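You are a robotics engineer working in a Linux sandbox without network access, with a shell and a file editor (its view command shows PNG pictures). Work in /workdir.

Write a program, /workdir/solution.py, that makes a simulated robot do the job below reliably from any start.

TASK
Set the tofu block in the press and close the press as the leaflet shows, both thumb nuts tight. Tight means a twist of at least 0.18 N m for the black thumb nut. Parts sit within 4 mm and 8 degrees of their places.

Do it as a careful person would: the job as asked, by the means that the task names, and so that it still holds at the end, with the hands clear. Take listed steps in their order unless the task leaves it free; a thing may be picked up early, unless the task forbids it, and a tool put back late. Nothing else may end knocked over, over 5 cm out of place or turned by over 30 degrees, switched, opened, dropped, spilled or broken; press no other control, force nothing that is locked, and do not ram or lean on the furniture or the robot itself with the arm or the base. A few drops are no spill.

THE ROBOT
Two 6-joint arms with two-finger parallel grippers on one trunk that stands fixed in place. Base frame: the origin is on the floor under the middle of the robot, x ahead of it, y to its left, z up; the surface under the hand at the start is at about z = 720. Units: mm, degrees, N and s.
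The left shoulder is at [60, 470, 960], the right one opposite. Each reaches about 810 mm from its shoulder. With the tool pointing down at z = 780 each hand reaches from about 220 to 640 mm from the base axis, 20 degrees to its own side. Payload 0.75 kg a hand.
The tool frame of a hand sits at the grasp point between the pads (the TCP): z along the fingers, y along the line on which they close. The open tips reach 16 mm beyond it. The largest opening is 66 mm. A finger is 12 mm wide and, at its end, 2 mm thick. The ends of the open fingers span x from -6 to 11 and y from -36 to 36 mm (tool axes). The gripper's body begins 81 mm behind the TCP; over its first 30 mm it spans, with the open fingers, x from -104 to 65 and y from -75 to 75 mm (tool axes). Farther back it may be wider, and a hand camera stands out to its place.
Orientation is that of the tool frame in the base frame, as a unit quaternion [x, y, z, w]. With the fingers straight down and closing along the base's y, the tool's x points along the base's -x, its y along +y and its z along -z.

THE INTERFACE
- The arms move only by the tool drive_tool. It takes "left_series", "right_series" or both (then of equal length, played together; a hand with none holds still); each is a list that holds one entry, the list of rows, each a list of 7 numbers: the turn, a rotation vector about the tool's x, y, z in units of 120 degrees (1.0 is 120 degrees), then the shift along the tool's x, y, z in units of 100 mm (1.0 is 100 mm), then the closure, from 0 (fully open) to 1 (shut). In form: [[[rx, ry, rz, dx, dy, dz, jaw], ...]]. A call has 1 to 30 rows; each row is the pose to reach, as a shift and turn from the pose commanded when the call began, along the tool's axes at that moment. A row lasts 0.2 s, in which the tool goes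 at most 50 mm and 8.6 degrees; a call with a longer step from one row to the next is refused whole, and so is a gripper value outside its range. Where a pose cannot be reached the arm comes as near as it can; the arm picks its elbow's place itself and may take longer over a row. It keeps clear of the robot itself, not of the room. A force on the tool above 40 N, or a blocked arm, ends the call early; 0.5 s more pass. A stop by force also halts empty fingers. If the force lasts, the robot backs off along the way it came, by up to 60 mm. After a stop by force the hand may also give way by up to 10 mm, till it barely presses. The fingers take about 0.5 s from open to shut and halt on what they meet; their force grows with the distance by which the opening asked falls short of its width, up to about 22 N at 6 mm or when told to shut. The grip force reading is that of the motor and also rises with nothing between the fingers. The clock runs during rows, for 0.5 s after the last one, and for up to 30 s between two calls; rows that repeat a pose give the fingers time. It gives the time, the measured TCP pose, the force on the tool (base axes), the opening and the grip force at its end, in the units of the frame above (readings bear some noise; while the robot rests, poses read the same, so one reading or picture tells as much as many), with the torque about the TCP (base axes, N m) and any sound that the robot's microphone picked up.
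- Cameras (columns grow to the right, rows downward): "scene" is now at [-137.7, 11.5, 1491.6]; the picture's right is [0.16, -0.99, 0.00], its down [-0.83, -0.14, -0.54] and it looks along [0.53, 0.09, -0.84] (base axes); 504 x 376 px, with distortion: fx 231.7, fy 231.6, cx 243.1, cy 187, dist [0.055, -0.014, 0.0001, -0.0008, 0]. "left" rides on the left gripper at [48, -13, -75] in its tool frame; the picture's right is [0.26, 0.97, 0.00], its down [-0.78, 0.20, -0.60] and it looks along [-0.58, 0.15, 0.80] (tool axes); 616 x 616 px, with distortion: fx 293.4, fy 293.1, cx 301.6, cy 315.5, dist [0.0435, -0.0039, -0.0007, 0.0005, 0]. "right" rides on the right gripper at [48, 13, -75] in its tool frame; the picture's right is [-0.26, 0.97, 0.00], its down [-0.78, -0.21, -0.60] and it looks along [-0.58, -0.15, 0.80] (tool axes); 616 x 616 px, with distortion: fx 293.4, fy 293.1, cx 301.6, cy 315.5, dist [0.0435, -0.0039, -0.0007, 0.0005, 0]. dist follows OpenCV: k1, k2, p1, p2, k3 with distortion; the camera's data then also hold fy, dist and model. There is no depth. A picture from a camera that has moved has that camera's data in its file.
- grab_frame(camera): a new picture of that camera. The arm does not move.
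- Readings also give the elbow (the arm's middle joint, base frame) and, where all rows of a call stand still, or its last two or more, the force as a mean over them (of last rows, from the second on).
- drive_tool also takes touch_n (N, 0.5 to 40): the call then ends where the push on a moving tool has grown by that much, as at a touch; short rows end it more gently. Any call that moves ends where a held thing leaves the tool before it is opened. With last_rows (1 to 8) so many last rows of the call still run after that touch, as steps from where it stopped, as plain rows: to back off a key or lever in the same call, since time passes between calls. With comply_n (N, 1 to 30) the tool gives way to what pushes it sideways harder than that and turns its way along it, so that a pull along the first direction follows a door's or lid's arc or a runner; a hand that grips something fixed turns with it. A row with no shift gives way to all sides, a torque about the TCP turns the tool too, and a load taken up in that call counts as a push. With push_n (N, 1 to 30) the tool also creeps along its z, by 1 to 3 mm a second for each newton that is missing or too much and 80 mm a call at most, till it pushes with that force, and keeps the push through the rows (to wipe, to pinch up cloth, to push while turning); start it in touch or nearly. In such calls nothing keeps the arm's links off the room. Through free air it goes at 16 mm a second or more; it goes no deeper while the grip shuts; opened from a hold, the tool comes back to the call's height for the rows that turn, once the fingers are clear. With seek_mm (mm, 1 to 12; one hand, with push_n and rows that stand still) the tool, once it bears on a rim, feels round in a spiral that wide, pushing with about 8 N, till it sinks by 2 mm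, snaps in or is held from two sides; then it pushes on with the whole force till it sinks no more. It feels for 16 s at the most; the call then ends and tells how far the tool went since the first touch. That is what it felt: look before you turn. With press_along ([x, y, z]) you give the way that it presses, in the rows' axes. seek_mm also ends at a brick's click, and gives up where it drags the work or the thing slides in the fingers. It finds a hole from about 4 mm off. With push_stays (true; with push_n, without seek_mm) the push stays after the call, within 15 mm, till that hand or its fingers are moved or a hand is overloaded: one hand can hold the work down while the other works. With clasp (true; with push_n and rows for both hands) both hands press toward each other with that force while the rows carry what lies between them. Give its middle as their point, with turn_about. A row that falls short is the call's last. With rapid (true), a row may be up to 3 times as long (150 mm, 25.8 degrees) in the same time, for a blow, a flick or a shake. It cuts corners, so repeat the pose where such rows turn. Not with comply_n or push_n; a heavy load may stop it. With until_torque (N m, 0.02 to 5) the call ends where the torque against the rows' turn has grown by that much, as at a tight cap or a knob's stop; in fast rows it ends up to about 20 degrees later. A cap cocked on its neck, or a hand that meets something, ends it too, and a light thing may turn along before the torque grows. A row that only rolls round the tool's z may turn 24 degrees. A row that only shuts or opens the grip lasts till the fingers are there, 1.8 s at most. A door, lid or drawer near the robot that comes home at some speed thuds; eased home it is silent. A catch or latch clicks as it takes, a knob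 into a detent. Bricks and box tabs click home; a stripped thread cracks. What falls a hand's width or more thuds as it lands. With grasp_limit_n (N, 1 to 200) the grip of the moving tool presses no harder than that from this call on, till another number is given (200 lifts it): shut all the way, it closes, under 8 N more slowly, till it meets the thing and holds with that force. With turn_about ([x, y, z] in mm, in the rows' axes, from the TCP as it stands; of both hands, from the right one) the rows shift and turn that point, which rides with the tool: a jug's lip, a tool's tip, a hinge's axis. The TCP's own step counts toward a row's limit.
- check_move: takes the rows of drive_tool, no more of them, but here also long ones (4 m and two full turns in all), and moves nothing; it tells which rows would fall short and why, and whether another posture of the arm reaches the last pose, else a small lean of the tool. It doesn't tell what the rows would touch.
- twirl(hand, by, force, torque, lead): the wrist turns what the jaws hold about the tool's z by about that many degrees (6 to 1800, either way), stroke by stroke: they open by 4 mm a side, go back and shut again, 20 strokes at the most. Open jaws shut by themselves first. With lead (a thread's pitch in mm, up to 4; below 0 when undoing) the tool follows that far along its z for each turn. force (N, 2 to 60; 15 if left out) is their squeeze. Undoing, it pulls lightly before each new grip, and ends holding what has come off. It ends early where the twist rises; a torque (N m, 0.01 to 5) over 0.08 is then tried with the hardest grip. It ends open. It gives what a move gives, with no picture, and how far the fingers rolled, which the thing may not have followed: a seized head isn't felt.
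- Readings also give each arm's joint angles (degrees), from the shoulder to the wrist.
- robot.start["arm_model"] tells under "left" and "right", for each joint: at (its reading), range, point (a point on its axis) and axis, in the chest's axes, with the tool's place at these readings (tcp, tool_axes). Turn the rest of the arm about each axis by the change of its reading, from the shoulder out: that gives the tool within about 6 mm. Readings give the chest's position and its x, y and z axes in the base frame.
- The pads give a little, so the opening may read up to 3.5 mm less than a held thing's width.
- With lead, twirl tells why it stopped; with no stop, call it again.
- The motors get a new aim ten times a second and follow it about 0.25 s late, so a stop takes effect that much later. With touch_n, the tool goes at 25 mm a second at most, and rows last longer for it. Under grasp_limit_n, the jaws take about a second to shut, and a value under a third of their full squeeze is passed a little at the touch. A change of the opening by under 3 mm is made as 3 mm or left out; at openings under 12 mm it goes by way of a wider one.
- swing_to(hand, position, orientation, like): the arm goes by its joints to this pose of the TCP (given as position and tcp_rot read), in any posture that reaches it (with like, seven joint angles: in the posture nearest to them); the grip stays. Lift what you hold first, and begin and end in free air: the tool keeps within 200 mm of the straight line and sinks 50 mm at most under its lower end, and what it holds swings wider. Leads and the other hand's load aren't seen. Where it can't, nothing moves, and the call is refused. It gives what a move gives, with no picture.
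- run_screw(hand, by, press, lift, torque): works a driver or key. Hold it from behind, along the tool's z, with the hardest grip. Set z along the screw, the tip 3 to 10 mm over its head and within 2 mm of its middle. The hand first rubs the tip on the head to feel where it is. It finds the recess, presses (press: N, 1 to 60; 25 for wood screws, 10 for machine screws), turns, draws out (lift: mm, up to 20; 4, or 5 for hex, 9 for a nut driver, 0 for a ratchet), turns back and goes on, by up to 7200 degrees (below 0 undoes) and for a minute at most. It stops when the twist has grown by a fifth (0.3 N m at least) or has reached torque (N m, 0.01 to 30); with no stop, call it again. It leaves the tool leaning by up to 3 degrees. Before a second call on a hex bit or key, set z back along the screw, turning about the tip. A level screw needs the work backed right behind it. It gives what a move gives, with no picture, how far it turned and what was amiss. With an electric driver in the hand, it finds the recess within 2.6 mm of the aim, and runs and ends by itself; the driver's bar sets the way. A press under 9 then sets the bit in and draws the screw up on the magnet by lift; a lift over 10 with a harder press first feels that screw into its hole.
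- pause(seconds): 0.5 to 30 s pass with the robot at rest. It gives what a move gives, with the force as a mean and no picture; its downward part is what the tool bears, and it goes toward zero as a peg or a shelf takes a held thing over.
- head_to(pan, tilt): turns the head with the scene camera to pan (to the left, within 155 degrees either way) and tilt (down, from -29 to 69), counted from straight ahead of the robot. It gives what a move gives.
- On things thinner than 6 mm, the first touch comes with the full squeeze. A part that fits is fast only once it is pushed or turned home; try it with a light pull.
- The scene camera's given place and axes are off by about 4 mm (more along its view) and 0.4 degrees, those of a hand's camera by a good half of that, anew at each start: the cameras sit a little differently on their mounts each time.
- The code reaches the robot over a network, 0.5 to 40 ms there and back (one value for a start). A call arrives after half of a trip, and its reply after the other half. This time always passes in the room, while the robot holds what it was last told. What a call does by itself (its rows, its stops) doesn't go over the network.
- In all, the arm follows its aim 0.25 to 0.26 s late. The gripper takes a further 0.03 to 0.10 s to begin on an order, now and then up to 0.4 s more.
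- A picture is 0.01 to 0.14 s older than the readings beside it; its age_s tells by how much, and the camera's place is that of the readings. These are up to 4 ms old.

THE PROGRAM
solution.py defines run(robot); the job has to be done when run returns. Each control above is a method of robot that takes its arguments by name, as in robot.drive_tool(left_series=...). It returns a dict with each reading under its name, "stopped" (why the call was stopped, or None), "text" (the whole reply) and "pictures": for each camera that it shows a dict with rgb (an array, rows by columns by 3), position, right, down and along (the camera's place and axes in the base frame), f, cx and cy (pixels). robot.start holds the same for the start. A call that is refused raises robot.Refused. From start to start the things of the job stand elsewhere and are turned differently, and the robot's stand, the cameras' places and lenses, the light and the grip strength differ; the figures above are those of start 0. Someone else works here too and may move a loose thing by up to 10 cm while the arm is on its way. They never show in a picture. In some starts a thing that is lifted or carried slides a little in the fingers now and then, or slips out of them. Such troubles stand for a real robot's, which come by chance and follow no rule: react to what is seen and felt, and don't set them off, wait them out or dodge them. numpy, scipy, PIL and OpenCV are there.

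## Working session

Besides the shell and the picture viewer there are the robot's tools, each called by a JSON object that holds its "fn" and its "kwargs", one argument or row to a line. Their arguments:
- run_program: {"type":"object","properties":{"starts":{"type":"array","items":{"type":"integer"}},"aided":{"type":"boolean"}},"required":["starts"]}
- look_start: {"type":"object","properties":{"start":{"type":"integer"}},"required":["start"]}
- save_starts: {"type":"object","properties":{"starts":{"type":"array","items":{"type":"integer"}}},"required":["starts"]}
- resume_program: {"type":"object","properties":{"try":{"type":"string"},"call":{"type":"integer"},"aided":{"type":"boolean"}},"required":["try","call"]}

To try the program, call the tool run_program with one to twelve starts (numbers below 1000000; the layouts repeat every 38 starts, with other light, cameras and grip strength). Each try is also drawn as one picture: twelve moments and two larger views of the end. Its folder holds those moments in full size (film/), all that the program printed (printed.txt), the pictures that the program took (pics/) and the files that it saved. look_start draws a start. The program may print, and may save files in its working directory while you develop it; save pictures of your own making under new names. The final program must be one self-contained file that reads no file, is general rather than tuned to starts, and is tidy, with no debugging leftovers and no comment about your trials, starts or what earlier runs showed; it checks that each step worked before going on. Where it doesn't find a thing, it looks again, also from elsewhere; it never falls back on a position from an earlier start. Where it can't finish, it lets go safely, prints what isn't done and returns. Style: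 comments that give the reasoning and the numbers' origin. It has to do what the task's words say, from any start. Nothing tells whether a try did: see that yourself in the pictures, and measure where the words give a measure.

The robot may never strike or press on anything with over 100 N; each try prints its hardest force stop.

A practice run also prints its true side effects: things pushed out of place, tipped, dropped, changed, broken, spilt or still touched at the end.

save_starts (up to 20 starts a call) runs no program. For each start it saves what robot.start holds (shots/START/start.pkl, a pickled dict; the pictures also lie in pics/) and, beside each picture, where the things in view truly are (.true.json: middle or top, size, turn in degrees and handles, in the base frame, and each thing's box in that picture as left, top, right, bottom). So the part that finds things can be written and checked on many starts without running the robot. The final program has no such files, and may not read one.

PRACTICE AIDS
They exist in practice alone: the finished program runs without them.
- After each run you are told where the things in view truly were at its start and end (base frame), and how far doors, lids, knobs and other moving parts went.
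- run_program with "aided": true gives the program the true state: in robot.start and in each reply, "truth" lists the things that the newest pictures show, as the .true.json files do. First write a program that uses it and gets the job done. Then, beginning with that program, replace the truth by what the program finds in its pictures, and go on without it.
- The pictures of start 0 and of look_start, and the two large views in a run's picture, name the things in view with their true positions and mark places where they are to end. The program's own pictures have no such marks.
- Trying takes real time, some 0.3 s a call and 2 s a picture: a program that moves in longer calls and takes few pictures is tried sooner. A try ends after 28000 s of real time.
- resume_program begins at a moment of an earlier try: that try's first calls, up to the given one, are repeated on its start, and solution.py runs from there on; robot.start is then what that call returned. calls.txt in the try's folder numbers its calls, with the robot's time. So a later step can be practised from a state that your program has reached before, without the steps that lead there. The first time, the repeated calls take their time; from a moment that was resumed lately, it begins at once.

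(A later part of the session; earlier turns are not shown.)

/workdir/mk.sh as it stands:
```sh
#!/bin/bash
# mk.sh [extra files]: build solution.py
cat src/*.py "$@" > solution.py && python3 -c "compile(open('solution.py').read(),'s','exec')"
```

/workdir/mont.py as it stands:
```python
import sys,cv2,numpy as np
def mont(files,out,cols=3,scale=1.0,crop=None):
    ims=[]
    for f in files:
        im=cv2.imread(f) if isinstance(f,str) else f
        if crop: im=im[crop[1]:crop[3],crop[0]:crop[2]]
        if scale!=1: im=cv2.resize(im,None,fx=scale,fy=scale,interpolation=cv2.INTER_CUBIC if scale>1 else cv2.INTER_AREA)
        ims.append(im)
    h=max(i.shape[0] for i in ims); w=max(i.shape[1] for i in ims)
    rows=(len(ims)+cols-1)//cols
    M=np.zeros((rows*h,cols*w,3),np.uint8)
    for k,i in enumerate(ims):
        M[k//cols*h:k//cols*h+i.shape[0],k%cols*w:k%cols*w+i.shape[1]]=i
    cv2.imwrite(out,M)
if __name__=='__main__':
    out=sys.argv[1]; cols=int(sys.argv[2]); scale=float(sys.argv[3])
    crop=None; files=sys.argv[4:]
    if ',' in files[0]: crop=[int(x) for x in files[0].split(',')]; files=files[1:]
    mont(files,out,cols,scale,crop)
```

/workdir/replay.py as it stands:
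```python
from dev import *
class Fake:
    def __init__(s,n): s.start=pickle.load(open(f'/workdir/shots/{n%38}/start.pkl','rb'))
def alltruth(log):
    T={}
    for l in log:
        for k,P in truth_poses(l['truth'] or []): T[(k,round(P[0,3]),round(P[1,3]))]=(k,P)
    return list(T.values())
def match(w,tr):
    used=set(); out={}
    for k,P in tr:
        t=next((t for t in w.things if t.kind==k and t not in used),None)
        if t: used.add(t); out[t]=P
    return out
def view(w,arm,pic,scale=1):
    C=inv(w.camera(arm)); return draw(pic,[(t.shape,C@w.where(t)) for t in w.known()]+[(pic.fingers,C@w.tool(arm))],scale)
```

```bash
cd /workdir && cat src/h_job.py; cat devlog.py; cat t34.py; cat t13.py; cat ck.py
```

```text
# ---------------------------------------------------------------- the job

# Places (x, y, z) and headings from which the left hand surveys its half; the right one mirrors them.
SURVEY = ((400, 330, 1000, -90), (400, 130, 1000, -90), (380, 80, 960, -20), (470, 230, 970, 0), (330, 300, 980, 0))

PITCH = 1.25                                                # of the posts' thread (M8)
LEVEL = 97.7                                                # height of both nuts' undersides as they begin to press a level bar
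BEARS = 0.13                                                # N m; a nut that runs free reads up to 0.1
ROLL = 158                                                  # how far the wrist is rolled either way; its stop is at 174
STEPS, REPEATS = 90, 5                                      # the job takes about 25 steps; how often one setback may recur


def tight(nut):
    """Tight is 0.18 N m. A reading holds up to 0.06 of the wrist's own friction, and 0.02 of noise."""
    last = np.array(nut.twists[-8:])
    return bool(nut.post and nut.T[2, 3] < LEVEL + 3 and (np.any(last >= 0.33) or np.sum(last >= 0.26) >= 4))


class Job(Hands):
    """Does what is due, one step at a time. Each step starts from what the cameras last showed,
    so after a setback the same loop finds the way on."""

    surveyed = False

    def survey(self):
        for arm in self.arms:
            arm.swing(backward(arm.side, parked(arm.side)))
        self.robot.head_to(pan=0, tilt=55)
        self.overview(self.robot.grab_frame(camera='scene')['pictures']['scene'])
        for arm, side in zip(self.arms, (1, -1)):
            calibrated = False
            for x, y, z, yaw in SURVEY:
                self.travel(arm, downward((x, side * y, z), side * yaw))
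                calibrated = calibrated or self.calibrate(arm, self.robot.grab_frame(camera=arm.side)['pictures'][arm.side])
                if calibrated:
                    self.look(arm)
            if not calibrated:
                raise Setback('the %s camera does not show its fingers' % arm.side)
        self.surveyed = True

    def search(self, thing):
        """Look where it was, then with the head, then all over the table, till a hand camera has it."""
        def places():
            for yaw in (0, 70, -70):
                if thing.T is None:
                    for arm in self.arms:
                        self.park(arm)
                    self.overview(self.robot.grab_frame(camera='scene')['pictures']['scene'])
                if thing.T is not None:
                    yield self.where(thing)[:3, 3], yaw
            middle = 450 if self.board.T is None else self.where(self.board)[0, 3]
            for n, y in enumerate((-390, -240, -80, 80, 240, 390)):
                for x in (-90, 90)[::(-1) ** n]:
                    yield np.array([middle + x, y]), 0

        thing.tumbled = thing.kind in LIES
        for place, yaw in places():
            self.peer(place, yaw)
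            if thing.sure:
                return
        raise Setback('the %s is nowhere to be seen' % thing.kind)

    def carry(self, thing, route, support, finish):
        """Take a thing up and finish with it at the route's end. A failure counts against that route."""
        before, spot = self.failures, inv(self.where(support)) @ route.end
        self.failures += tuple((route.arm.side, T @ route.grip) for T in (self.where(thing), route.end))
        self.pick(route.arm, thing, route.grip, route.width)
        finish(route.arm, thing, support, spot)
        self.failures = before

    def set_aside(self, things, goal=None, reserved=()):
        """Take one of some things to a free place. If they are hemmed in, a neighbour goes first."""
        def room(thing):
            return gap(thing.shape, self.where(thing), things[0].shape, self.where(things[0]))

        others = [thing for thing in self.loose() if thing not in things and thing is not self.bar and room(thing) < 30]
        for thing in things + sorted(others, key=room):
            route = self.stopover(thing, goal if thing in things else None, reserved)
            if route:
                print('== aside', thing.kind, route.arm.side, round(route.cost), route.end[:3, 3].round())
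                support = self.base if route.end[2, 3] > BOARD_TOP + 50 else self.board
                return self.carry(thing, route, support, self.place)
            route = tilt_of(self.where(thing)) > 20 and self.righting(thing)
            if route:
                print('== right', thing.kind, route.arm.side, round(route.cost), round(tilt_of(self.where(thing))), round(tilt_of(route.end)))
                return self.carry(thing, route, self.board, self.tip)
        raise Setback('no hand gets at the %s' % things[0].kind)

    def pull_up_base(self):
        """Slide the base to where both arms can work on it, once that way is clear."""
        plan = self.work_place()
        if not plan:
            raise Setback('the base cannot be brought within reach')
        route, blocking, swept = plan
        if blocking:
            return self.set_aside(blocking, reserved=swept)
        print('== base', route.arm.side, round(route.cost), route.end[:3, 3].round())
        self.carry(self.base, route, self.board, self.drag)

    def seated(self, thing, post):
        """Is a part in its place? A nut is as soon as it is on the tip of its post. The plate may
        seem too high, as the gap round it looks like its edge; on the basket's rim it would be tilted."""
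        off = inv(self.seat(thing, post)) @ self.where(thing)
        height, tilt = {'nut': (9.5, 6), 'plate': (4.5, 3)}.get(thing.kind, (3, 6))
        return (np.linalg.norm(off[:2, 3]) < 3.3 and abs(off[2, 3]) < height and tilt_of(off) < tilt
                and (thing.period < 180 or abs(wrap(yaw_of(off), 180)) < 6))

    def install(self, parts):
        """Put the next of some like parts into the press, or find that it is there."""
        posts = [0] if len(parts) == 1 else [k for k in (1, -1) if all(part.post != k for part in parts)]
        parts = [part for part in parts if part.post is None]
        for part in parts:
            for post in posts:
                if self.seated(part, post):
                    print('== seated', part.kind, to_six(inv(self.seat(part, post)) @ self.where(part)).round(1))
                    T = self.where(part)
                    height = (T if part.kind == 'nut' else self.seat(part, post))[2, 3]
                    part.post, part.tumbled = post, False
                    return self.put(part, flat(*T[:2, 3], height, yaw_of(T)), [0.4] * 6, self.base)
        pairs = list(zip(sorted(parts, key=lambda part: self.where(part)[1, 3]),
                         sorted(posts, key=lambda post: self.seat(parts[0], post)[1, 3])))
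        for part, post in pairs:
            route = self.route(part, self.where(part), self.seat(part, post), part.kind == 'nut')
            if route:
                print('== install', part.kind, route.arm.side, round(route.cost), to_six(route.grip).round())
                seat, entry = SEATS[part.kind]
                return self.carry(part, route, self.base, self.start_nut if part.kind == 'nut' else partial(self.place, entry=entry - seat))
        self.set_aside([part], self.seat(part, post))

    # -- the nuts

    def start_nut(self, arm, nut, base, spot):
        """The tip of the post goes 2.5 mm into a nut before the thread begins; half a turn then holds it.
        A nut that rests on the tip's edge is hardly higher, but lies beside the axis."""
        self.bring(arm, nut, base, spot, 40)
        for _ in range(7):
            self.hover(arm, nut, base, spot, 18)
            if self.lower(arm, nut, base, spot, 5) < 8.6 and np.linalg.norm(self.offset(nut, base, spot)[:2]) < 1:
                on_axis = flat(*spot[:2, 3], 104.5, yaw_of(inv(self.where(base)) @ self.where(nut)))
                self.put(nut, self.where(base) @ on_axis, [0.15, 0.15, 0.5, 0.3, 0.3, 2], base)
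                nut.post, nut.tumbled, nut.twists = int(np.sign(spot[0, 3])), False, []
                self.turn_nut(arm, nut, ROLL - arm.q[5])
                self.let_go(arm, nut)
                return self.go(arm, raised(self.tool(arm), 60), step=15)
        raise Setback('the nut does not go on its post')

    def turn_nut(self, arm, nut, degrees, **options):
        """Roll the wrist clockwise. That drags the base a little, and under load may turn it about the nut."""
        start = arm.q[5]
        try:
            arm.roll(degrees, **options)
        finally:
            degrees = max(arm.q[5] - start, 0)
            nut.T = nut.T @ flat(0, 0, -PITCH * degrees / 360, -degrees)
            self.loosen(nut, np.array([0, 0, 0.8, 0.2, 0.2, 15]) * np.sqrt(degrees / 300))
            self.loosen(self.base, np.array([3.5, 3.5, 0, 0, 0, 3]) * np.sqrt(degrees / 300))
        along = np.array([0, -np.radians(nut.post * POST_X), 0, 0, 0, 1]) * min(0.6 * degrees, 7) * (arm.twist > BEARS)
        self.P[self.base.slot, self.base.slot] += np.outer(along, along)

    def tighten(self, arm, nut):
        """A stroke in short steps, with the twist read at rest after each. It ends early where the
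        pads begin to ride over the lobes, and after 36 degrees under load, since the base may be turning along."""
        degrees, loaded, opening = 4, 0, arm.opening
        while arm.q[5] + degrees < ROLL and loaded < 36 and abs(arm.opening - opening) < 0.9 and not tight(nut):
            self.turn_nut(arm, nut, degrees, step=6, rest=3)
            print('   twist', round(degrees), round(arm.twist, 2), round(arm.aim[5] - arm.q[5], 2), arm.push, arm.opening)
            nut.twists.append(arm.twist)
            loaded += degrees * (arm.twist > 0.17)
            degrees = 6 if arm.twist > BEARS else 12

    def let_go(self, arm, nut):
        """Stop pressing, open, and roll back till the camera faces the press."""
        arm.follow([arm.q])
        arm.grip(opening_for(WIDTH['nut']))
        arm.roll(-arm.q[5])
        self.check_nut(arm, nut)

    def check_nut(self, arm, nut):
        self.jostle()
        for _ in range(2):
            self.look(arm)
            if nut.seen and self.base.seen:
                print('   nut', to_six(nut.T).round(1), to_six(self.where(self.base))[[0, 1, 5]].round(1))
                return
        nut.sure = self.base.sure = False
        raise Setback('the nut is not where it was')

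    def screw(self, nut, height, home):
        """Run a nut down to a height in fast strokes of the wrist, and if asked on till it is tight."""
        def over(roll):
            T = downward(apply(self.where(nut), (0, 0, 6 + TIP[2])), 0)
            return T @ flat(0, 0, 0, roll - self.joints(arm, T)[5])

        arm = min(self.arms, key=lambda arm: np.linalg.norm(self.where(nut)[:2, 3] - SHOULDER[arm.side][:2]))
        print('== screw', nut.post, round(height, 1), home, arm.side)
        self.travel(arm, raised(over(0), 45))
        arm.grip(opening_for(WIDTH['nut']))
        self.check_nut(arm, nut)
        for _ in range(12):
            free, bears = (nut.T[2, 3] - height) / PITCH * 360, max(nut.twists[-3:], default=0) > BEARS
            if tight(nut) or (free < 90 and not home):
                return self.go(arm, raised(self.tool(arm), 60), step=15)
            # Roll back to where the pads meet two dales, and get onto the nut's axis.
            first = -60 if bears else 30 - ROLL
            first += wrap(yaw_of(inv(self.tool(arm)) @ self.where(nut)) + arm.q[5] - first, 60)
            arm.roll(first - arm.q[5])
            for _ in range(3):
                off = apply(inv(self.tool(arm)) @ self.where(nut), (0, 0, 6)) - TIP * [0, 0, 1]
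                if np.linalg.norm(off[:2]) < 1.1 and abs(off[2]) < 3:
                    break
                self.sink(arm, over(first))
            arm.grip(0)
            print('   off', off.round(1), arm.opening)
            if abs(arm.opening - 30.5) > 2.2:
                raise Setback('the fingers have missed the nut')
            self.go(arm, raised(self.tool(arm), -4), step=4)        # pressing keeps the base from turning along
            try:
                if free > 24 and not bears:
                    self.turn_nut(arm, nut, min(ROLL - arm.q[5], free), until_torque=0.25)
                if home or bears:
                    self.tighten(arm, nut)
            except Setback:                                 # it may bear sooner than it should: feel for that next
                nut.twists.append(1.1 * BEARS)
            self.let_go(arm, nut)
        raise Setback('a nut does not get tight')

    # -- the order of things

    def undone(self):
        parts = [self.basket, self.tofu, self.plate, self.bar, *self.collars, *self.nuts]
        return ['the %s is not in its place' % part.kind for part in parts if part.post is None or not part.sure] \
            + ['a nut is not tight' for nut in self.nuts if not tight(nut)]

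    def step(self):
        """Do the next thing. Returns False when none is left."""
        if not self.surveyed:
            return self.survey()
        for thing in self.things:
            if not thing.sure:
                print('== search', thing.kind)
                return self.search(thing)
        groups = [group for group in ([self.basket], [self.tofu], [self.plate], [self.bar], self.collars, self.nuts)
                  if any(part.post is None for part in group)]
        if not self.workable(self.where(self.base), REACH + (20 if not groups else -2 if self.basket.post is None else 2)):
            return self.pull_up_base()
        if groups:
            return self.install(groups[0])
        # One nut alone only tips the bar, which bears once the two heights add up to those of a level
        # one. So the first is run down to its height, the second tightened, and then the first.
        low, high = sorted(self.nuts, key=lambda nut: nut.T[2, 3])
        if low.T[2, 3] > LEVEL + 0.5 and not tight(low) and not tight(high):
            return self.screw(low, LEVEL, home=False)
        for nut, other in ((high, low), (low, high)):
            if not tight(nut):
                return self.screw(nut, np.inf if tight(other) else 2 * LEVEL + 0.9 - other.T[2, 3], home=True)
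        return False

    def free_hands(self):
        for arm in self.arms:
            if self.load(arm):
                self.put_back(arm, self.load(arm))
            if arm.opening < 62:
                arm.grip(min(arm.opening + 22, 66))
            if self.tool(arm)[2, 3] < SAFE:
                self.go(arm, self.tool(arm) @ pose((0, 0, -60)), step=15)
            arm.settle()
            arm.grip(66)
        self.jostle()


def run(robot):
    job, setbacks, troubled = Job(robot), Counter(), False
    for _ in range(STEPS):
        try:
            if troubled:
                job.free_hands()
            troubled = False
            if max(setbacks.values(), default=0) >= REPEATS or job.step() is False:
                break
        except (Setback, robot.Refused) as setback:
            print('== SETBACK', setback)
            setbacks[str(setback)] += 1
            troubled = True
    for arm in job.arms:
        with suppress(Setback, robot.Refused):
            job.park(arm)
    print('; '.join(job.undone()) or 'The press is closed and both nuts are tight.')

# ---- dev logging
import pickle, time, os
np.set_printoptions(precision=2, suppress=True, linewidth=200)
NAMES = {'tofu press base': 'base', 'press basket': 'basket', 'tofu block': 'tofu', 'pressing plate': 'plate', 'cross bar': 'bar', 'white collar': 'collar', 'black thumb nut': 'nut','grey prep board':'board'}
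class Spy:
    def __init__(s, robot):
        s.r=robot; s.start=robot.start; s.Refused=robot.Refused; s.n=0; s.last=None; s.t=0; s.real={}; s.trace=open('trace.txt','w')
    def __getattr__(s,name):
        f=getattr(s.r,name)
        def call(**kw):
            s.n+=1; t0=time.time(); rep=f(**kw); s.last=rep; s.t=rep.get('time_s',s.t); s.real[name]=s.real.get(name,0)+time.time()-t0
            side='left' if 'left_series' in kw or kw.get('hand')=='left' else 'right'
            if name=='drive_tool': s.trace.write('%d %.1f real %.1f %s rows %d %s F %s M %s open %s grip %s pics %d\n'%(s.n,s.t,time.time()-t0,side,len(kw[side+'_series'][0]),rep[side+'_position'],rep[side+'_force'],rep[side+'_moment'],rep[side+'_opening'],rep[side+'_grip_force'],len(rep.get('pictures') or {}))); s.trace.flush()
            if any('out of reach' in k for k in rep): print('   [%d] STOPPED reach'%s.n,[v for k,v in rep.items() if 'out of reach' in k])
            if 'measured one' in rep['text'] and not rep.get('stopped'): print('   [%d] RESET'%s.n,rep['text'][:300])
            if rep.get('stopped'): print('   [%d] %s STOPPED: %s'%(s.n,name,rep['stopped']))
            if 'sound' in rep['text'].lower() or 'hear' in rep['text'].lower(): print('   [%d] sound'%s.n,[l for l in rep['text'].split('\n') if 'sound' in l.lower() or 'hear' in l.lower()])
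            return rep
        return call
LOG=[]; CK={}
_observe=World.observe
def observe(self,arm,data):
    state=dict(x=self.x.copy(),P=self.P.copy(),looked=[a.looked_from for a in self.arms],things=[(t.T,None if t.parent is None else t.parent.side if isinstance(t.parent,Arm) else self.things.index(t.parent),t.sure) for t in self.things],q=[a.q for a in self.arms],seat=[a.seat for a in self.arms])
    pic=_observe(self,arm,data)
    truth=self.robot.last.get('truth')
    C=inv(self.camera(arm))
    LOG.append(dict(side=arm.side,pic=data,truth=truth,q=arm.q.copy(),opening=arm.opening,state=state,call=self.robot.n,
        poses=[(t.kind,C@self.where(t)) for t in self.known()],tool=C@self.tool(arm)))
    s='  pic%d [%d] %s z%.0f '%(len(LOG)-1,self.robot.n,arm.side[0],self.tool(arm)[2,3])+' '.join('%s%.2f%s'%(t.kind[:4],t.matched,'' if t.seen else '!') for t in self.known() if t.matched)
    held=[t for t in self.known() if t.parent is arm]
    if held:
        t=held[0]; E=inv(self.where(self.base))@self.where(t); s+=' | held %s rel %s'%(to_six(inv(getattr(self,'G',np.eye(4))@np.eye(4))@inv(t.T)).round(1),np.r_[E[:3,3],wrap(yaw_of(E),180),tilt_of(E)].round(1))
        if truth:
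            tp=[(NAMES[u['name']],flat(*u['centre'][:2],u['foot_top_z'][0],u['yaw'])) for u in truth if u['name'] in NAMES]
            B=[P for k,P in tp if k=='base']; H=[P for k,P in tp if k==t.kind]
            if B: self.trueB=B[0]
            if H and hasattr(self,'trueB'):
                B=self.trueB
                if abs(wrap(yaw_of(B)-yaw_of(self.where(self.base))))>90: B=B@flat(0,0,0,180)
                F=min((inv(B)@P for P in H),key=lambda F:np.linalg.norm(F[:3,3]-E[:3,3])); s+=' true %s'%np.r_[F[:3,3],wrap(yaw_of(F),180)].round(1)
    print(s)
    return pic
World.observe=observe
TR=[]
_follow=Arm.follow
def follow(self,path):
    q0=self.q.copy(); _follow(self,path)
    TR.append(dict(n=self.robot.n,side=self.side,q0=q0,path=np.array(path),q=self.q.copy(),aim=self.aim.copy(),F=self.robot.last[self.side+'_force'],opening=self.opening,grip=self.squeeze))
Arm.follow=follow
import builtins
OUT=open('out.txt','w')
def print(*a): builtins.print(*a,file=OUT,flush=True)
_run=run
def run(robot):
    t0=time.time(); spy=Spy(robot)
    try: _run(spy)
    finally:
        for l in LOG: l['pic']=dict(l['pic'],rgb=cv2.imencode('.png',l['pic']['rgb'])[1])
        pickle.dump(LOG,open('log.pkl','wb')); pickle.dump(TR,open('tr.pkl','wb')); builtins.print('calls',spy.n,'pics',len(LOG),'sim %.0f real %.0f cpu %.0f'%(spy.t,time.time()-t0,time.process_time()),{k:round(v) for k,v in spy.real.items()})

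def checkpoint(w,name,quiet=False):
    st=dict(x=w.x,P=w.P,n=w.robot.n,arms=[{k:v for k,v in a.__dict__.items() if k not in('robot','reply')} for a in w.arms],
        things=[({k:v for k,v in t.__dict__.items() if k not in('shape','parent')},None if t.parent is None else (w.arms+w.things).index(t.parent)) for t in w.things],
        extra={k:v for k,v in w.__dict__.items() if k not in('x','P','robot','arms','things','left','right','base','board','bar','plate','tofu','basket','nuts','collars') and isinstance(v,(int,float,np.ndarray,str,tuple))})
    CK[w.robot.n]=pickle.dumps(st); pickle.dump(CK,open('ck.pkl','wb')); print('-- call',w.robot.n,'t',w.robot.t)
def restore(cls,robot,path,n=None):
    class F: start=pickle.load(open('/workdir/shots/0/start.pkl','rb'))
    w=cls(F); st=pickle.load(open(path,'rb')); st=pickle.loads(st[n]) if n is not None else st; w.robot=robot; robot.n=st['n']; w.x,w.P=st['x'],st['P']; w.__dict__.update(st['extra'])
    for a,d in zip(w.arms,st['arms']): a.__dict__.update(d); a.robot=robot
    for t,(d,p) in zip(w.things,st['things']): t.__dict__.update(d); t.parent=None if p is None else (w.arms+w.things)[p]
    return w

_step=Job.step
def step(self):
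    checkpoint(self,str(self.robot.n),quiet=True); return _step(self)
Job.step=step
"""t34.py RUN idx thing-index : find a tumbled thing afresh"""
from ck import *
run=sys.argv[1]; log=pickle.load(open(sorted(glob.glob(f'runs/{run}*/log.pkl'))[0],'rb')); ims=[]
_m=World.measure
def measure(self,picture,arm,body,shape,start=None,least=0.62):
    T0=self.where(body); r=_m(self,picture,arm,body,shape,start,least)
    if V and least>1: print('      try',to_six(T0)[:3].round(),'tilt %.0f'%tilt_of(T0),'matched %.2f'%body.matched)
    return r
World.measure=measure; V=len(sys.argv)>4
for i in eval(sys.argv[2]):
    w,arm,data,l=at_pic(run,i,log); t=w.things[int(sys.argv[3])]
    for o in w.things: o.tumbled=False; o.width=56
    t.T=None; t.sure=False; t.parent=None; t.tumbled=True; t.seen=False; t.matched=0
    pic=w.observe(arm,data); t0=time.process_time(); ok=w.find(pic,arm,t); C=inv(w.camera(arm))
    tr=[(u['centre'],u['tilt']) for u in l['truth'] or [] if NAMES.get(u['name'])==t.kind]
    print(i,ok,'%.1fs'%(time.process_time()-t0),ok and ('%.2f'%t.matched,apply(w.where(t),(t.shape.low+t.shape.high)/2).round(),round(tilt_of(w.where(t)))),tr)
    im=cv2.rotate(draw(pic,[(o.shape,C@w.where(o)) for o in w.known() if o is not w.board]+[(pic.fingers,C@w.tool(arm))],1,5),cv2.ROTATE_180)
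    cv2.putText(im,str(i),(5,25),0,0.9,(0,255,255),2); ims.append(im)
mont(ims[:6],'v/a.png',3,1)
exec(open("dev.py").read()); exec(open("replay.py").read().replace("from dev import *",""))
import json
class Dry(Job):
    def pick(s,arm,t,G): s.log+=' %s%s'%(t.kind[:4],arm.side[0].upper())+('/%.0f'%(180-tilt_of(G)) if tilt_of(G)<179 else ''); s.held=t
    def place(s,arm,t,support,spot,entry=0):
        s.put(t,s.where(support)@spot,[1]*6,None if support is s.board else support)
        if not entry: s.log+='>%s'%s.where(t)[:3,3].round()
    def start_nut(s,arm,t,b,spot): s.place(arm,t,s.base,spot,1)
    def drag(s,arm,t,sup,spot): s.base.T=s.where(sup)@spot; s.log+='>%s'%s.base.T[:2,3].round()
    def go(s,arm,T,**k): s.base.T=T@s.base.T; s.log+='>%s'%s.base.T[:2,3].round()
    def release(s,*a): pass
    def screw(s,*a,**k): return False
def world(n):
    w=Dry(Fake(n)); tr=[]; w.surveyed=True; w.log=str(n)
    for f in glob.glob(f'shots/{n}/pics/*.true.json'):
        t=json.load(open(f)); tr.append(dict(truth=t if isinstance(t,list) else t['things']))
    for t,P in match(w,alltruth(tr)).items(): w.put(t,P,[1]*6); t.sure=True
    for t in w.things:
        if t.T is None: w.put(t,flat(575,-417,720,0),[1]*6); t.sure=True
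    w.put(w.board,flat(*w.board.T[:2,3],720,-90),[1]*6)
    for t in w.things[3:]:
        if t.T[2,3]<727: w.put(t,*w.resting(t,t.T[:3,3],yaw_of(t.T))[-1])
    return w
import builtins
def print(*a): pass
def go(n):
    w=world(n); t0=time.time()
    try:
        for k in range(30):
            if w.step() is False: break
        else: w.log+=' LOOP'
    except Setback as e: w.log+=' FAIL '+str(e)
    return w.log+' %.0fs'%(time.time()-t0)
if __name__=='__main__':
    from multiprocessing import Pool
    for r in Pool(2).map(go,eval(sys.argv[1]),1): builtins.print(r)
from dev import *
def load(run,n):
    class F: start=pickle.load(open('/workdir/shots/0/start.pkl','rb'))
    CK=pickle.load(open(sorted(glob.glob(f'runs/{run}*/ck.pkl'))[0],'rb')); n=max(k for k in CK if k<=n); st=pickle.loads(CK[n]); w=Job(F)
    w.x,w.P=st['x'],st['P']; w.__dict__.update(st['extra'])
    for a,d in zip(w.arms,st['arms']): a.__dict__.update(d)
    for t,(d,p) in zip(w.things,st['things']): t.__dict__.update(d); t.parent=None if p is None else (w.arms+w.things)[p]
    return w
def state(w):
    for t in w.things: print(t.kind,None if t.T is None else to_six(w.where(t)).round(1),'board',None if t.T is None else apply(inv(w.where(w.board)),w.where(t)[:3,3]).round(),t.sure,t.post)
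def at_pic(run,i,log=None):
    log=log or pickle.load(open(sorted(glob.glob(f'runs/{run}*/log.pkl'))[0],'rb')); l=log[i]; w=load(run,l['call']); s=l['state']
    w.x,w.P=s['x'].copy(),s['P'].copy()
    for a,q,lf in zip(w.arms,s['q'],s['looked']): a.q,a.looked_from=q,lf
    for t,(T,p,sure) in zip(w.things,s['things']): t.T,t.sure,t.parent=T,sure,None if p is None else getattr(w,p) if isinstance(p,str) else w.things[p]
    arm=getattr(w,l['side']); arm.opening=l['opening']
    return w,arm,dict(l['pic'],rgb=cv2.imdecode(l['pic']['rgb'],1)),l
```

```bash
cd /workdir && export OMP_NUM_THREADS=1 OPENBLAS_NUM_THREADS=1 && cat dev.py && sed -i 's/def pick(s,arm,t,G):/def pick(s,arm,t,G,width):/' t13.py && ./mk.sh devlog.py && time timeout 560 python3 t13.py "range(38)"
```

```text
import pickle,glob,time,sys
for f in sorted(glob.glob('/workdir/src/*.py')):
    exec(compile(open(f).read(),f,'exec'))
np.set_printoptions(precision=2, suppress=True, linewidth=200)
from mont import mont
NAMES = {'tofu press base': 'base', 'press basket': 'basket', 'tofu block': 'tofu', 'pressing plate': 'plate', 'cross bar': 'bar', 'white collar': 'collar', 'black thumb nut': 'nut','grey prep board':'board'}
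def truth_poses(truth):
    return [(NAMES[t['name']], flat(*t['centre'][:2], t['foot_top_z'][0], t['yaw'])) for t in truth if t['name'] in NAMES]
def draw(pic, items, scale=1, gap=3):
    im = cv2.resize(np.clip(pic.image[:, :, ::-1],0,255).astype(np.uint8), None, fx=scale, fy=scale, interpolation=cv2.INTER_CUBIC)
    for k, (sh, T) in enumerate(items):
        pic.blocks=items[:k]+items[k+1:]
        own, uv, nr, outl, pol = pic.samples(sh, T, gap)
        for p, q in zip((uv + .5) * scale - .5, pol): cv2.circle(im, tuple(np.round(p * 16).astype(int)), 12, (0, 0, 255) if q else (255, 0, 0), -1, cv2.LINE_AA, 4)
    return im
0 baseL/18>[439.  28.] baskL tofuL platL barR/18 collR collR/30 nutR nutL 10s
1 platR/12>[ 335. -160.  729.] baseL/18>[399.  68.] baskL tofuL platR/18 barR/18 collR collL/18 nutR nutR>[275. -52. 729.] nutL 18s
2 collR>[ 263. -100.  729.] baseL/18>[439.  28.] baskL/6 tofuL platL barR/18 collR collL/18 nutR nutR>[299. -40. 729.] nutL 18s
3 platL/12>[519. 200. 729.] collL>[363. 176. 729.] baseL/19>[435.  28.] baskL/6 tofuL platL barR/18 collR collL nutR nutR/24>[435.  50. 816.] nutL 11s
4 platL>[419. 346. 729.] collL>[311. 178. 729.] baseL/18>[415.  54.] baskL/18 tofuL platL barR/18 collR collL nutR/24>[299. -14. 729.] nutL nutR/12>[ 347. -122.  729.] nutR 12s
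5 collL>[387. 176. 729.] baseL/19>[435.  28.] baskL tofuL platL/18 barR/18 collR collL nutR nutR/18>[435.  28. 816.] nutL 8s
6 baseL/18>[439.  28.] baskL tofuL platL barR/18 collR/6 collL nutR nutR>[323. -28. 729.] nutL 9s
7 collR>[ 359. -136.  729.] baseL/18>[439.  28.] baskL tofuL platL barR/18 collR collR/30 nutR nutR>[275. -52. 729.] nutL 18s
8 platR/6>[ 435. -256.  729.] tofuL>[423. 224. 729.] baseL/19>[435.  28.] baskL tofuL platR/12 barR/18 collR collL/12 nutR/24>[435.  50. 816.] nutL nutR/12>[ 459. -280.  729.] nutR 11s
9 platL>[459. 200. 729.] baseL/19>[435.  28.] baskL tofuL platL/6 barR/18 collR collR/30 nutR/24>[435.  50. 816.] nutL nutR/6>[ 459. -280.  729.] nutR 7s
10 platL>[457. 296. 729.] baseL/18>[417. 100.] baskL tofuL platL barR/30 collR/12 collL/30 nutR/6>[325. -28. 729.] nutL nutR>[325. -28. 729.] nutL 15s
11 nutR>[ 361. -136.  729.] nutL>[337. 296. 729.] baseL/18>[433.  28.] baskL tofuL platL barR/18 collR collL/12 nutR nutL 22s
12 platL>[419. 200. 729.] baseL/18>[439.  28.] baskL tofuL platL/6 barR/18 collR collL nutR nutR>[275. -52. 729.] nutL 18s
13 baskL tofuL platL barL/24 collR/18 collL/18 nutR>[309. -24. 729.] nutL nutR>[321. -12. 729.] nutL 2s
14 nutL>[491. 332. 729.] baseL/18>[439.  28.] baskL tofuL platL barR/18 collR collL/18 nutR nutL 18s
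15 baskL tofuL platL barL/24 collR/18 collL nutL nutL 1s
16 platL>[507. 212. 729.] collL/12>[579. 272. 729.] baseL/19>[427.  20.] baskL tofuL platL barR/6 collR collL nutR nutR/18>[427.  42. 816.] nutL 12s
17 baseL/18>[439.  28.] baskL tofuL platL barR/18 collR collL nutR nutR>[323. -28. 729.] nutL 9s
18 collL>[407. 214. 729.] baseL/18>[415.  54.] baskL tofuL platL barR/18 collR collL/12 nutR nutR>[299. -38. 729.] nutL 10s
19 platL>[431. 346. 729.] baseL/18>[415.  54.] baskL tofuL platL barR/18 collR collL nutR nutL 7s
20 collR>[ 359. -110.  729.] baseL/18>[415.  54.] baskL tofuL platL barR/18 collR collL nutR nutL 8s
21 platL>[299. 188. 729.] baseL/18>[439.  28.] baskL tofuL platL barR/18 collR collR/30 nutR nutR>[275. -52. 729.] nutL 17s
22 platR/24>[ 361. -196.  729.] baseL/18>[433.  28.] baskL tofuL platR/12 barR/18 collR collL nutR nutL 14s
23 platR/8>[ 299. -208.  729.] collR>[ 287. -124.  729.] baseL/18>[439.  28.] baskL tofuL platR/18 barR/18 collR collL nutR nutL 27s
24 platL>[541. 188. 729.] baseL/18>[433.  28.] baskL/6 tofuL platL barR/18 collR collR/30 nutR nutL 14s
25 platL>[299. 164. 729.] nutR/12>[ 347. -148.  729.] baseL/18>[439.  28.] baskL tofuL platL barR/18 collR collL/18 nutR nutL 26s
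26 platL>[483. 272. 729.] collL>[411. 236. 729.] baseL/19>[411.  92.] baskL tofuL platL barR/30 collR/6 collL/18 nutR/30>[411.  92. 816.] nutL nutR/24>[411.  70. 816.] nutL 13s
27 platR>[ 435. -256.  729.] baseL/19>[435.  28.] baskL/12 tofuL platR/12 barR/18 collR collL/6 nutR nutR/24>[435.  50. 816.] nutL 7s
28 platL>[433. 200. 729.] collR>[ 409. -136.  729.] baseL/18>[433.  28.] baskL tofuL platL/6 barR/18 collR collR/30 nutR nutR>[325. -28. 729.] nutL 21s
29 platL>[515. 296. 729.] baseL/18>[439.  28.] baskL tofuL platL barR/18 collR collR/30 nutR nutL 17s
30 platL>[507. 296. 729.] nutR>[ 375. -148.  729.] baseL/19>[435.  28.] baskL tofuL platL barR/18 collR collR/30 nutR nutR/24>[435.  50. 816.] nutL 10s
31 platL>[299. 164. 729.] baseL/18>[439.  28.] baskL tofuL platL barR/18 collR collR/30 nutR nutL 16s
32 platL>[311. 188. 729.] baseL/18>[439.  28.] baskL tofuL platL barR/18 collR collR/30 nutR nutL 15s
33 baseL/18>[439.  28.] baskL tofuL platL barR/18 collR collR/30 nutR nutL 9s
34 platL>[567. 200. 729.] baseL/19>[411.  60.] baskL tofuL platL barR/18 collR collR/12>[363. -88. 729.] collL/24 nutR nutR/24>[411.  60. 816.] nutL 16s
35 baskL>[479. 236. 729.] collL>[347. 164. 729.] baseL/18>[439.  28.] baskL tofuL platL barR/18 collR collL nutR nutR>[299. -40. 729.] nutL 26s
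36 platL/6>[507. 246. 729.] collL>[411. 282. 729.] baseR/19>[435.  26.] baskL tofuL platL barR/18 collL/18 collL nutR nutR/12>[435.  26. 816.] nutL 11s
37 baseL/18>[413.  54.] baskL tofuL platL barR/18 collR collL/12 nutR/18>[261. -26. 729.] nutL nutR/12>[ 477. -206.  729.] nutR 6s
real	4m18.747s
user	8m24.689s
sys	0m2.953s
```

```bash
cd /workdir; ls runs | tail -40; grep -l "left the tool" runs/*/out.txt | while read f; do echo "== $f"; grep -n -B4 -A6 "left the tool" $f | grep -v "^--" | cut -c1-200 | head -40; done | head -230
```

```text
015_start1
015_start2
015_start6
016_start0
016_start1
016_start2
016_start6
017_start13
017_start15
018_start15
019_start15
020_start15
021_start15
022_start15
023_start15
024_start0
025_start15
026_start11
026_start13
026_start26
026_start3
027_start0
028_start0
028_start11
028_start13
028_start15
028_start26
028_start3
028_start5
028_start7
029_start11
030_start11
031_start1
031_start10
031_start11
031_start23
031_start37
031_start4
031_start5
031_start8
== runs/016_start0/out.txt
5-  pic3 [14] l z789 boar0.99 tofu0.99
6-   settle [-0.26  1.48  0.29] z 0.1
7-   settle [-0.76  0.4  -0.14] z -0.3
8-   sink [-0.25  0.19 -0.17]
9:   [18] drive_tool STOPPED: stopped in row 2 (left hand): the held thing left the tool; the commanded pose is now the measured one
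10-   gripped 46.7 0.0
11-46.7 0.0
12-  pic4 [21] l z796 boar1.00 tofu0.42! | held [0.8 0.4 0.5 0.1 0.6 0.2] rel [291.6 169.   36.3 -38.6   0.7] true [288. 162.   0. -39.]
13-46.7 0.1
14-  pic5 [25] l z853 boar1.00 tofu0.55!
15-COMMAND 45.5
== runs/016_start6/out.txt
4-  pic2 [11] l z830 boar1.00 tofu0.99 bask0.97
5-  pic3 [14] l z790 boar0.98 tofu0.87
6-   settle [-0.5  -0.11  0.21] z 0.6
7-   sink [-0.56  0.23 -1.61]
8:   [17] drive_tool STOPPED: stopped in row 2 (left hand): the held thing left the tool; the commanded pose is now the measured one
9-   gripped 46.2 5.6
10-46.2 5.9
11-  pic4 [20] l z790 boar1.00 tofu0.86 bask0.99 | held [ 0.6 -0.3  0.9 -2.8 -0.3  0.1] rel [305.4 159.6  31.7 -37.9   3.4] true [306. 160.  31. -38.]
12-46.2 5.4
13-  pic5 [24] l z850 boar1.00 tofu0.96 bask0.99
14-COMMAND 45.5
== runs/017_start13/out.txt
40-   settle [ 0.68 -0.24  0.7 ] z 1.6
41-   sink [ 2.16 -0.13  0.55] [0.7, -1.1, 1.4]
42-   gripped 45.9 6.7
43-  pic20 [66] l z791 boar0.34! tofu0.90 | held [-1.  -0.4 -0.6 -1.8  0.7 -0. ] rel [235.1 133.5  29.9 -41.    2.7] true [235. 134.  31. -41.]
44:   [67] drive_tool STOPPED: stopped in row 13 (left hand): the held thing left the tool; the commanded pose is now the measured one
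45-   [67] sound ['heard: thud']
== runs/021_start15/out.txt
65-   sink [ 0.34 -0.13  2.39] [0.2, 0.6, 8.2]
66-  pic14 [300] l z855 base0.98 boar0.98 bar0.60! plat0.85 bask0.97 nut0.79 coll0.98 | held [ 0.4 -0.2  0.9 -1.4  0.3 -0.1] rel [-75.8  -0.1 104.8  14.8   0.2] true [-76.2  -0.6 105.  -45. ]
67-7.819536516510404
68-on q [-47.   51.8  46.5  -2.   83.    3.6] lag -0.21 [0.04, 0.12, -0.02] [0.2, 0.6, 8.2] 34.9
69:   [301] drive_tool STOPPED: stopped in row 7 (left hand): the held thing left the tool; the commanded pose is now the measured one
== runs/022_start15/out.txt
13-   sink [0.11 0.19 2.58] [0.3, 2.2, 7.0]
14-  pic6 [218] l z855 base0.98 boar1.00 bar1.00 plat0.58! bask0.94 nut0.81 coll0.99 | held [ 0.4 -0.1  0.5  0.  -0.5  0. ] rel [ 76.1  -0.  104.6  59.8   0.2] true [ 76.   0. 105. -60.]
15-7.597639079935036
16-on q [-34.6  29.2  87.9  -3.   63.3  -3.3] lag 0.14 [0.03, 0.19, -0.07] [0.3, 2.2, 7.0] 30.4
17:   [219] drive_tool STOPPED: stopped in row 7 (left hand): the held thing left the tool; the commanded pose is now the measured one
== runs/024_start0/out.txt
48-   settle [1.11 0.38 0.08] z 1.1
49-   sink [ 0.76 -0.32  1.51] [1.1, -0.2, 1.4]
50-   gripped 46.4 8.4
51-  pic25 [92] l z790 boar0.99 tofu0.93 | held [   1.7   -0.4   31.9    0.  -179.1   -1.5] rel [270.8 122.9  29.  -37.4   1.8] true [269.9 124.7  30.  -37. ]
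52:   [93] drive_tool STOPPED: stopped in row 6 (left hand): the held thing left the tool; the commanded pose is now the measured one
53:== SETBACK the left arm was stopped: stopped in row 6 (left hand): the held thing left the tool; the commanded pose is now the measured one
54-  pic26 [97] l z959 boar0.97 tofu1.00
55-== install tofu left 25 [  2.   0.  31.   0. 180.   0.]
56-  pic27 [101] l z856 boar1.00 tofu1.00
57-  pic28 [104] l z793 boar1.00 tofu0.99
58-   settle [ 2.22 -2.18 -0.21] z 3.7
59-   settle [-3.94  2.27  0.22] z 2.7
== runs/025_start15/out.txt
64-    5.6 tw 0.49 lag 2.74 | after pause 0.46 lag 2.22 [-4.8, 3.4, 5.1] 31.0
65-   13.8 tw 0.46 lag 2.25 | after pause 0.44 lag 1.98 [-2.1, 0.0, 10.8] 32.0
66-   23.1 tw 0.20 lag 1.82 | after pause 0.18 lag 0.70 [-5.9, 2.9, 5.6] 31.7
67-   31.7 tw 0.03 lag 0.47 | after pause 0.03 lag 0.11 [-7.1, -0.5, 3.6] 13.4
68:   [508] drive_tool STOPPED: stopped in row 1 (left hand): the held thing left the tool; the commanded pose is now the measured one
== runs/026_start26/out.txt
53-   settle [ 0.25 -0.99 -0.19] z -1.8
54-   sink [ 0.7  -0.73 -2.32] [-5.4, 4.6, 0.8]
55-   settle [ 0.7  -0.73 -0.12] z -2.3
56-   gripped 9.2 7.8
57:   [90] drive_tool STOPPED: stopped in row 20 (left hand): the held thing left the tool; the commanded pose is now the measured one
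58:== SETBACK the left arm was stopped: stopped in row 20 (left hand): the held thing left the tool; the commanded pose is now the measured one
59-  pic26 [94] l z832 base0.95 boar0.43! bar0.97 nut0.92 nut0.78 coll1.00
60--- call 97 t 137.1
61-== base left 36 [405. 105. 729.]
62-  pic27 [99] l z837 base0.99 bar1.00 nut0.96 nut0.86 coll1.00
63-  pic28 [102] l z777 base0.99 bar0.98 nut0.76
64-   settle [ 4.43 -4.85  0.19] z 7.0
67-   sink [ 1.86 -2.92  2.96] [-3.1, 2.5, 1.0]
68-   settle [ 1.86 -2.92 -0.39] z 3.0
69-   settle [ 0.95 -0.24  0.3 ] z 2.6
70-   gripped 5.9 5.1
71:   [109] drive_tool STOPPED: stopped in row 7 (left hand): the held thing left the tool; the commanded pose is now the measured one
72:== SETBACK the left arm was stopped: stopped in row 7 (left hand): the held thing left the tool; the commanded pose is now the measured one
73-  pic29 [113] l z827 base0.99 boar0.45! bar0.98 nut0.98 nut0.77 coll0.98
74--- call 116 t 163.5
75-== base left 36 [405. 105. 729.]
76-  pic30 [118] l z830 base0.99 boar0.33! bar0.99 nut0.94 nut0.78 coll1.00
77-  pic31 [121] l z771 base0.99 bar0.99 nut0.89 nut0.79
78-   settle [ 2.45 -3.21 -0.09] z 0.7
110-   sink [-0.46 -2.86 -0.22] [1.3, -0.6, 1.7]
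111-   settle [-0.46 -2.86 -0.12] z -0.2
112-   settle [-2.61 -0.51  0.21] z -0.7
113-   settle [-1.43  0.44  0.22] z -0.8
114:   [166] drive_tool STOPPED: stopped in row 4 (left hand): the held thing left the tool; the commanded pose is now the measured one
115:== SETBACK the left arm was stopped: stopped in row 4 (left hand): the held thing left the tool; the commanded pose is now the measured one
116-  pic42 [170] l z821 base0.99 boar0.66 plat0.81 tofu1.00
117--- call 173 t 240.3
118-== install tofu left 22 [  2.   0.  31.   0. 180.   0.]
119-  pic43 [175] l z851 base0.99 boar0.92 plat0.97 tofu0.95
120-  pic44 [178] l z789 boar0.95 plat0.99 tofu0.99
121-   settle [-1.29  0.49  0.03] z 0.4
== runs/028_start0/out.txt
80-  pic46 [131] l z782 base0.96 boar0.65 plat0.99 bask0.93 nut0.91 nut0.83
81-   sink [ 0.82 -0.12] 1.6
82-   gripped 15.0 21.6
83-  pic47 [135] l z785 base0.98 boar0.65 plat0.97 bask0.80 | held [ -2.6   0.1  25.6 179.9   0.1   0. ] rel [ 68.  139.9  29.9 -28.    0.3] true [ 68. 140.  30. -28.]
84:   [136] drive_tool STOPPED: stopped in row 7 (left hand): the held thing left the tool; the commanded pose is now the measured one
85:== SETBACK the left arm was stopped in row 7 (left hand): the held thing left the tool; the commanded pose is now the measured one
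86-  pic48 [141] l z949 base0.94 boar0.86 plat0.99 tofu0.85 bask0.58! nut0.93 nut0.88
87--- call 143 t 207.7
88-== install plate left 3 [ -2.   0.  26. 180.  -0.   0.]
89-  pic49 [145] l z842 base0.98 boar0.76 plat0.97 tofu1.00 bask0.95 nut0.83 nut0.90 coll0.71
90-  pic50 [148] l z782 base0.94 boar0.64 plat0.99 bask0.97 nut0.89 nut0.82
91-   sink [0.7  0.23] 1.6
303-   twist 24 0.0 1.72 4.8 33.3
304-   twist 24 0.24 1.41 15.0 28.2
305-   twist 10 0.21 0.74 10.3 27.2
306-   twist 13 0.14 0.56 18.4 9.0
307:   [489] drive_tool STOPPED: stopped in row 4 (left hand): the held thing left the tool; the commanded pose is now the measured one
308:== SETBACK the left arm was stopped in row 4 (left hand): the held thing left the tool; the commanded pose is now the measured one
309--- call 495 t 722.5
310-== screw 1 0 0.3 left
311-  pic116 [498] l z894 base0.93 boar1.00 bar0.85 plat1.00 bask0.88 nut0.46!
312-  pic117 [499] l z893 base0.99 boar1.00 bar0.85 plat1.00 bask0.93 nut0.46!
313-== SETBACK the nut is not where it was
314--- call 503 t 731.9
== runs/028_start26/out.txt
37-  pic23 [74] l z771 base0.99 boar0.60! bar0.99
38-   sink [ 2.61 -0.16] 2.3
39-   sink [0.3  0.86] 1.1
40-   gripped 8.1 4.4
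41:   [78] drive_tool STOPPED: stopped in row 5 (left hand): the held thing left the tool; the commanded pose is now the measured one
42:== SETBACK the left arm was stopped in row 5 (left hand): the held thing left the tool; the commanded pose is now the measured one
43-  pic24 [83] l z815 base0.96 boar0.51! bar1.00 nut0.81
44--- call 86 t 128.1
45-== base left 49 [416.  97. 729.]
46-  pic25 [88] l z829 base0.99 bar0.99 nut0.88
47-  pic26 [91] l z773 base0.99 bar0.99 nut0.91
48-   sink [ 0.23 -0.04] 1.1
== runs/028_start5/out.txt
46-  pic26 [85] l z792 base0.95 boar0.86 bar0.89 tofu1.00 bask0.85 nut0.70 coll0.93
47-   sink [1.78 0.04] 1.9
48-   gripped 46.3 6.3
49-  pic27 [89] l z787 base0.92 boar0.82 bar0.87 tofu0.89 bask0.88 nut0.82 coll0.96 | held [ -2.1   0.4  31.4 178.3  -0.1  -1. ] rel [255.   54.8  25.7  -3.    2.3] true [254.  54.  28.  -3.]
50:   [90] drive_tool STOPPED: stopped in row 6 (left hand): the held thing left the tool; the commanded pose is now the measured one
51-   [90] sound ['heard: thud']
52:== SETBACK the left arm was stopped in row 6 (left hand): the held thing left the tool; the commanded pose is now the measured one
53-  pic28 [95] l z950 base0.94 boar0.83 plat0.97 tofu0.38! bask0.91 nut0.86 nut0.72 coll0.95
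54--- call 97 t 151.5
55-== install tofu left 26 [ -2.   0.  31. 180.  -0.   0.]
56-  pic29 [99] l z852 base0.96 boar0.77 plat0.89 tofu1.00 bask0.95 nut0.80 nut0.46! coll0.92
57-  pic30 [101] l z792 base0.93 boar0.85 bar0.89 tofu0.99 bask0.88 nut0.78 coll0.95
58-   sink [0.95 0.4 ] 0.7
72-  pic37 [121] l z838 base1.00 boar0.79 plat0.97 coll0.67
73-  pic38 [124] l z781 base1.00 boar0.93 plat0.98
74-   sink [0.89 1.13] 1.4
75-   gripped 15.0 26.6
76:   [127] drive_tool STOPPED: stopped in row 5 (left hand): the held thing left the tool; the commanded pose is now the measured one
77:== SETBACK the left arm was stopped in row 5 (left hand): the held thing left the tool; the commanded pose is now the measured one
78-  pic39 [132] l z847 base0.99 boar0.82 plat0.97 coll0.79
79--- call 135 t 211.4
80-== install plate left 19 [   5.    0.   25.   -0. -168.   -0.]
81-  pic40 [137] l z839 base1.00 boar0.85 plat0.97 coll0.83
82-  pic41 [140] l z781 base1.00 boar0.92 plat0.98
83-   sink [0.89 1.09] 1.5
84-   gripped 15.0 26.8
85-  pic42 [144] l z785 base0.99 boar0.97 plat0.97 | held [   3.2    0.2   25.5    0.2 -167.3    1. ] rel [ 163.5 -165.8   29.7   20.5    0.4] true [ 163. -166.   31.   21.]
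86:   [145] drive_tool STOPPED: stopped in row 8 (left hand): the held thing left the tool; the commanded pose is now the measured one
87-   [145] sound ['heard: thud']
88:== SETBACK the left arm was stopped in row 8 (left hand): the held thing left the tool; the commanded pose is now the measured one
89-  pic43 [150] l z948 base0.97 boar0.89 plat0.34! tofu1.00 bask0.95
90--- call 152 t 231.4
91-== install plate left 20 [   7.    0.   24.   -0. -162.   -0.]
92-  pic44 [154] l z837 base0.99 boar0.85 plat0.97 bask0.93
93-  pic45 [157] l z780 base1.00 boar0.92 plat0.98
94-   sink [1.38 0.68] 1.0
== runs/028_start7/out.txt
78-  pic42 [129] r z831 base0.95 boar0.90 bar0.99 plat0.54! bask0.84 coll0.79
79-  pic43 [132] r z776 base0.98 boar0.76 bar1.00 bask0.79 coll0.79
80-   sink [1.35 1.93] 1.2
81-   gripped 28.8 33.3
82:   [135] drive_tool STOPPED: stopped in row 5 (right hand): the held thing left the tool; the commanded pose is now the measured one
83:== SETBACK the right arm was stopped in row 5 (right hand): the held thing left the tool; the commanded pose is now the measured one
84-  pic44 [141] r z842 base0.97 boar0.91 bar0.99 plat0.63 bask0.90 coll0.76
85--- call 143 t 236.7
86-== install bar right 18 [   7.    0.   12.   -0. -162.   -0.]
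87-  pic45 [145] r z832 base0.97 boar0.93 bar0.99 plat0.69 bask0.91 coll0.77
88-  pic46 [148] r z776 base0.98 boar0.77 bar1.00 bask0.86 coll0.78
89-   sink [0.57 0.82] 1.1
== runs/031_start1/out.txt
34-  pic21 [67] l z801 boar1.00 bask0.97
35-   sink [ 1.01 -0.73] 0.8
36-   gripped 2.0 29.3
37-  pic22 [71] l z801 bask0.98 | held [-32.7  31.6  41.6 179.9  -0.2  -0.6] rel [201.7 -55.   30.2  33.6   0.8] true [203. -53.  30.  34.]
38:   [72] drive_tool STOPPED: stopped in row 7 (left hand): the held thing left the tool; the commanded pose is now the measured one
39:== SETBACK the left arm was stopped in row 7 (left hand): the held thing left the tool; the commanded pose is now the measured one
40-  pic23 [77] l z957 base0.78 boar0.93 bar1.00 bask0.21!
41--- call 81 t 161.8
42-== search basket
43-  pic24 [86] l z913 base0.81 boar1.00 bask0.46!
44-  pic25 [91] l z915 base0.77 boar1.00 tofu1.00 bask0.54!
45-  pic26 [97] l z914 base0.69 boar0.43! bar0.95 plat0.97 tofu0.98 bask0.51! nut0.75 nut0.92 coll1.00
== runs/031_start10/out.txt
45-  pic27 [84] l z862 base0.80 boar0.53! bar0.95 plat0.76 bask0.99 nut0.90 coll0.87 coll0.84
46-  pic28 [87] l z799 base0.91 bar0.99 plat0.80 bask0.99 coll0.77
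47-   sink [ 1.96 -1.44] 1.5
48-   gripped 2.1 24.1
49:   [90] drive_tool STOPPED: stopped in row 5 (left hand): the held thing left the tool; the commanded pose is now the measured one
50:== SETBACK the left arm was stopped in row 5 (left hand): the held thing left the tool; the commanded pose is now the measured one
51-  pic29 [95] l z867 base0.82 boar0.44! bar0.97 plat0.71 bask0.99 nut0.93 coll0.75 coll0.93
52--- call 100 t 195.4
53-== install basket left 7 [ 34. -32.  43.   0. 180.   0.]
54-  pic30 [103] l z860 boar0.78 plat0.88 tofu0.98 bask0.99
55-  pic31 [106] l z801 boar0.91 plat1.00 bask0.99
56-   sink [0.9  0.77] 1.7
57-   gripped 2.1 24.1
58-  pic32 [110] l z804 boar1.00 bask0.98 | held [ 33.2 -31.7  43.1   0.2 179.8   0.3] rel [ 214.4 -103.8   32.   -12.3    0.7] true [ 214. -103.   32.  -12.]
59:   [111] drive_tool STOPPED: stopped in row 8 (left hand): the held thing left the tool; the commanded pose is now the measured one
60-   [111] sound ['heard: thud']
61:== SETBACK the left arm was stopped in row 8 (left hand): the held thing left the tool; the commanded pose is now the measured one
62-  pic33 [116] l z961 boar0.80 plat0.84 tofu0.92 bask0.97
63--- call 120 t 225.1
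64-== install basket left 7 [-34.  32.  43. 180.  -0.   0.]
65-  pic34 [123] l z863 base0.91 boar0.45! bar0.96 plat0.83 tofu1.00 bask0.98 nut0.86 nut0.91 coll0.91 coll0.77
66-  pic35 [126] l z800 base0.86 boar0.64 bar0.97 plat0.87 bask0.99
67-   sink [ 0.61 -1.33] 0.9
== runs/031_start5/out.txt
94-  pic50 [161] l z887 base0.99 boar0.53! plat0.81 bask0.99 coll0.97
95-  pic51 [164] l z834 base0.90 boar0.61! plat0.82 bask0.99
96-   sink [0.62 0.43] 0.2
97-   gripped 15.0 27.1
98:   [167] drive_tool STOPPED: stopped in row 5 (left hand): the held thing left the tool; the commanded pose is now the measured one
```

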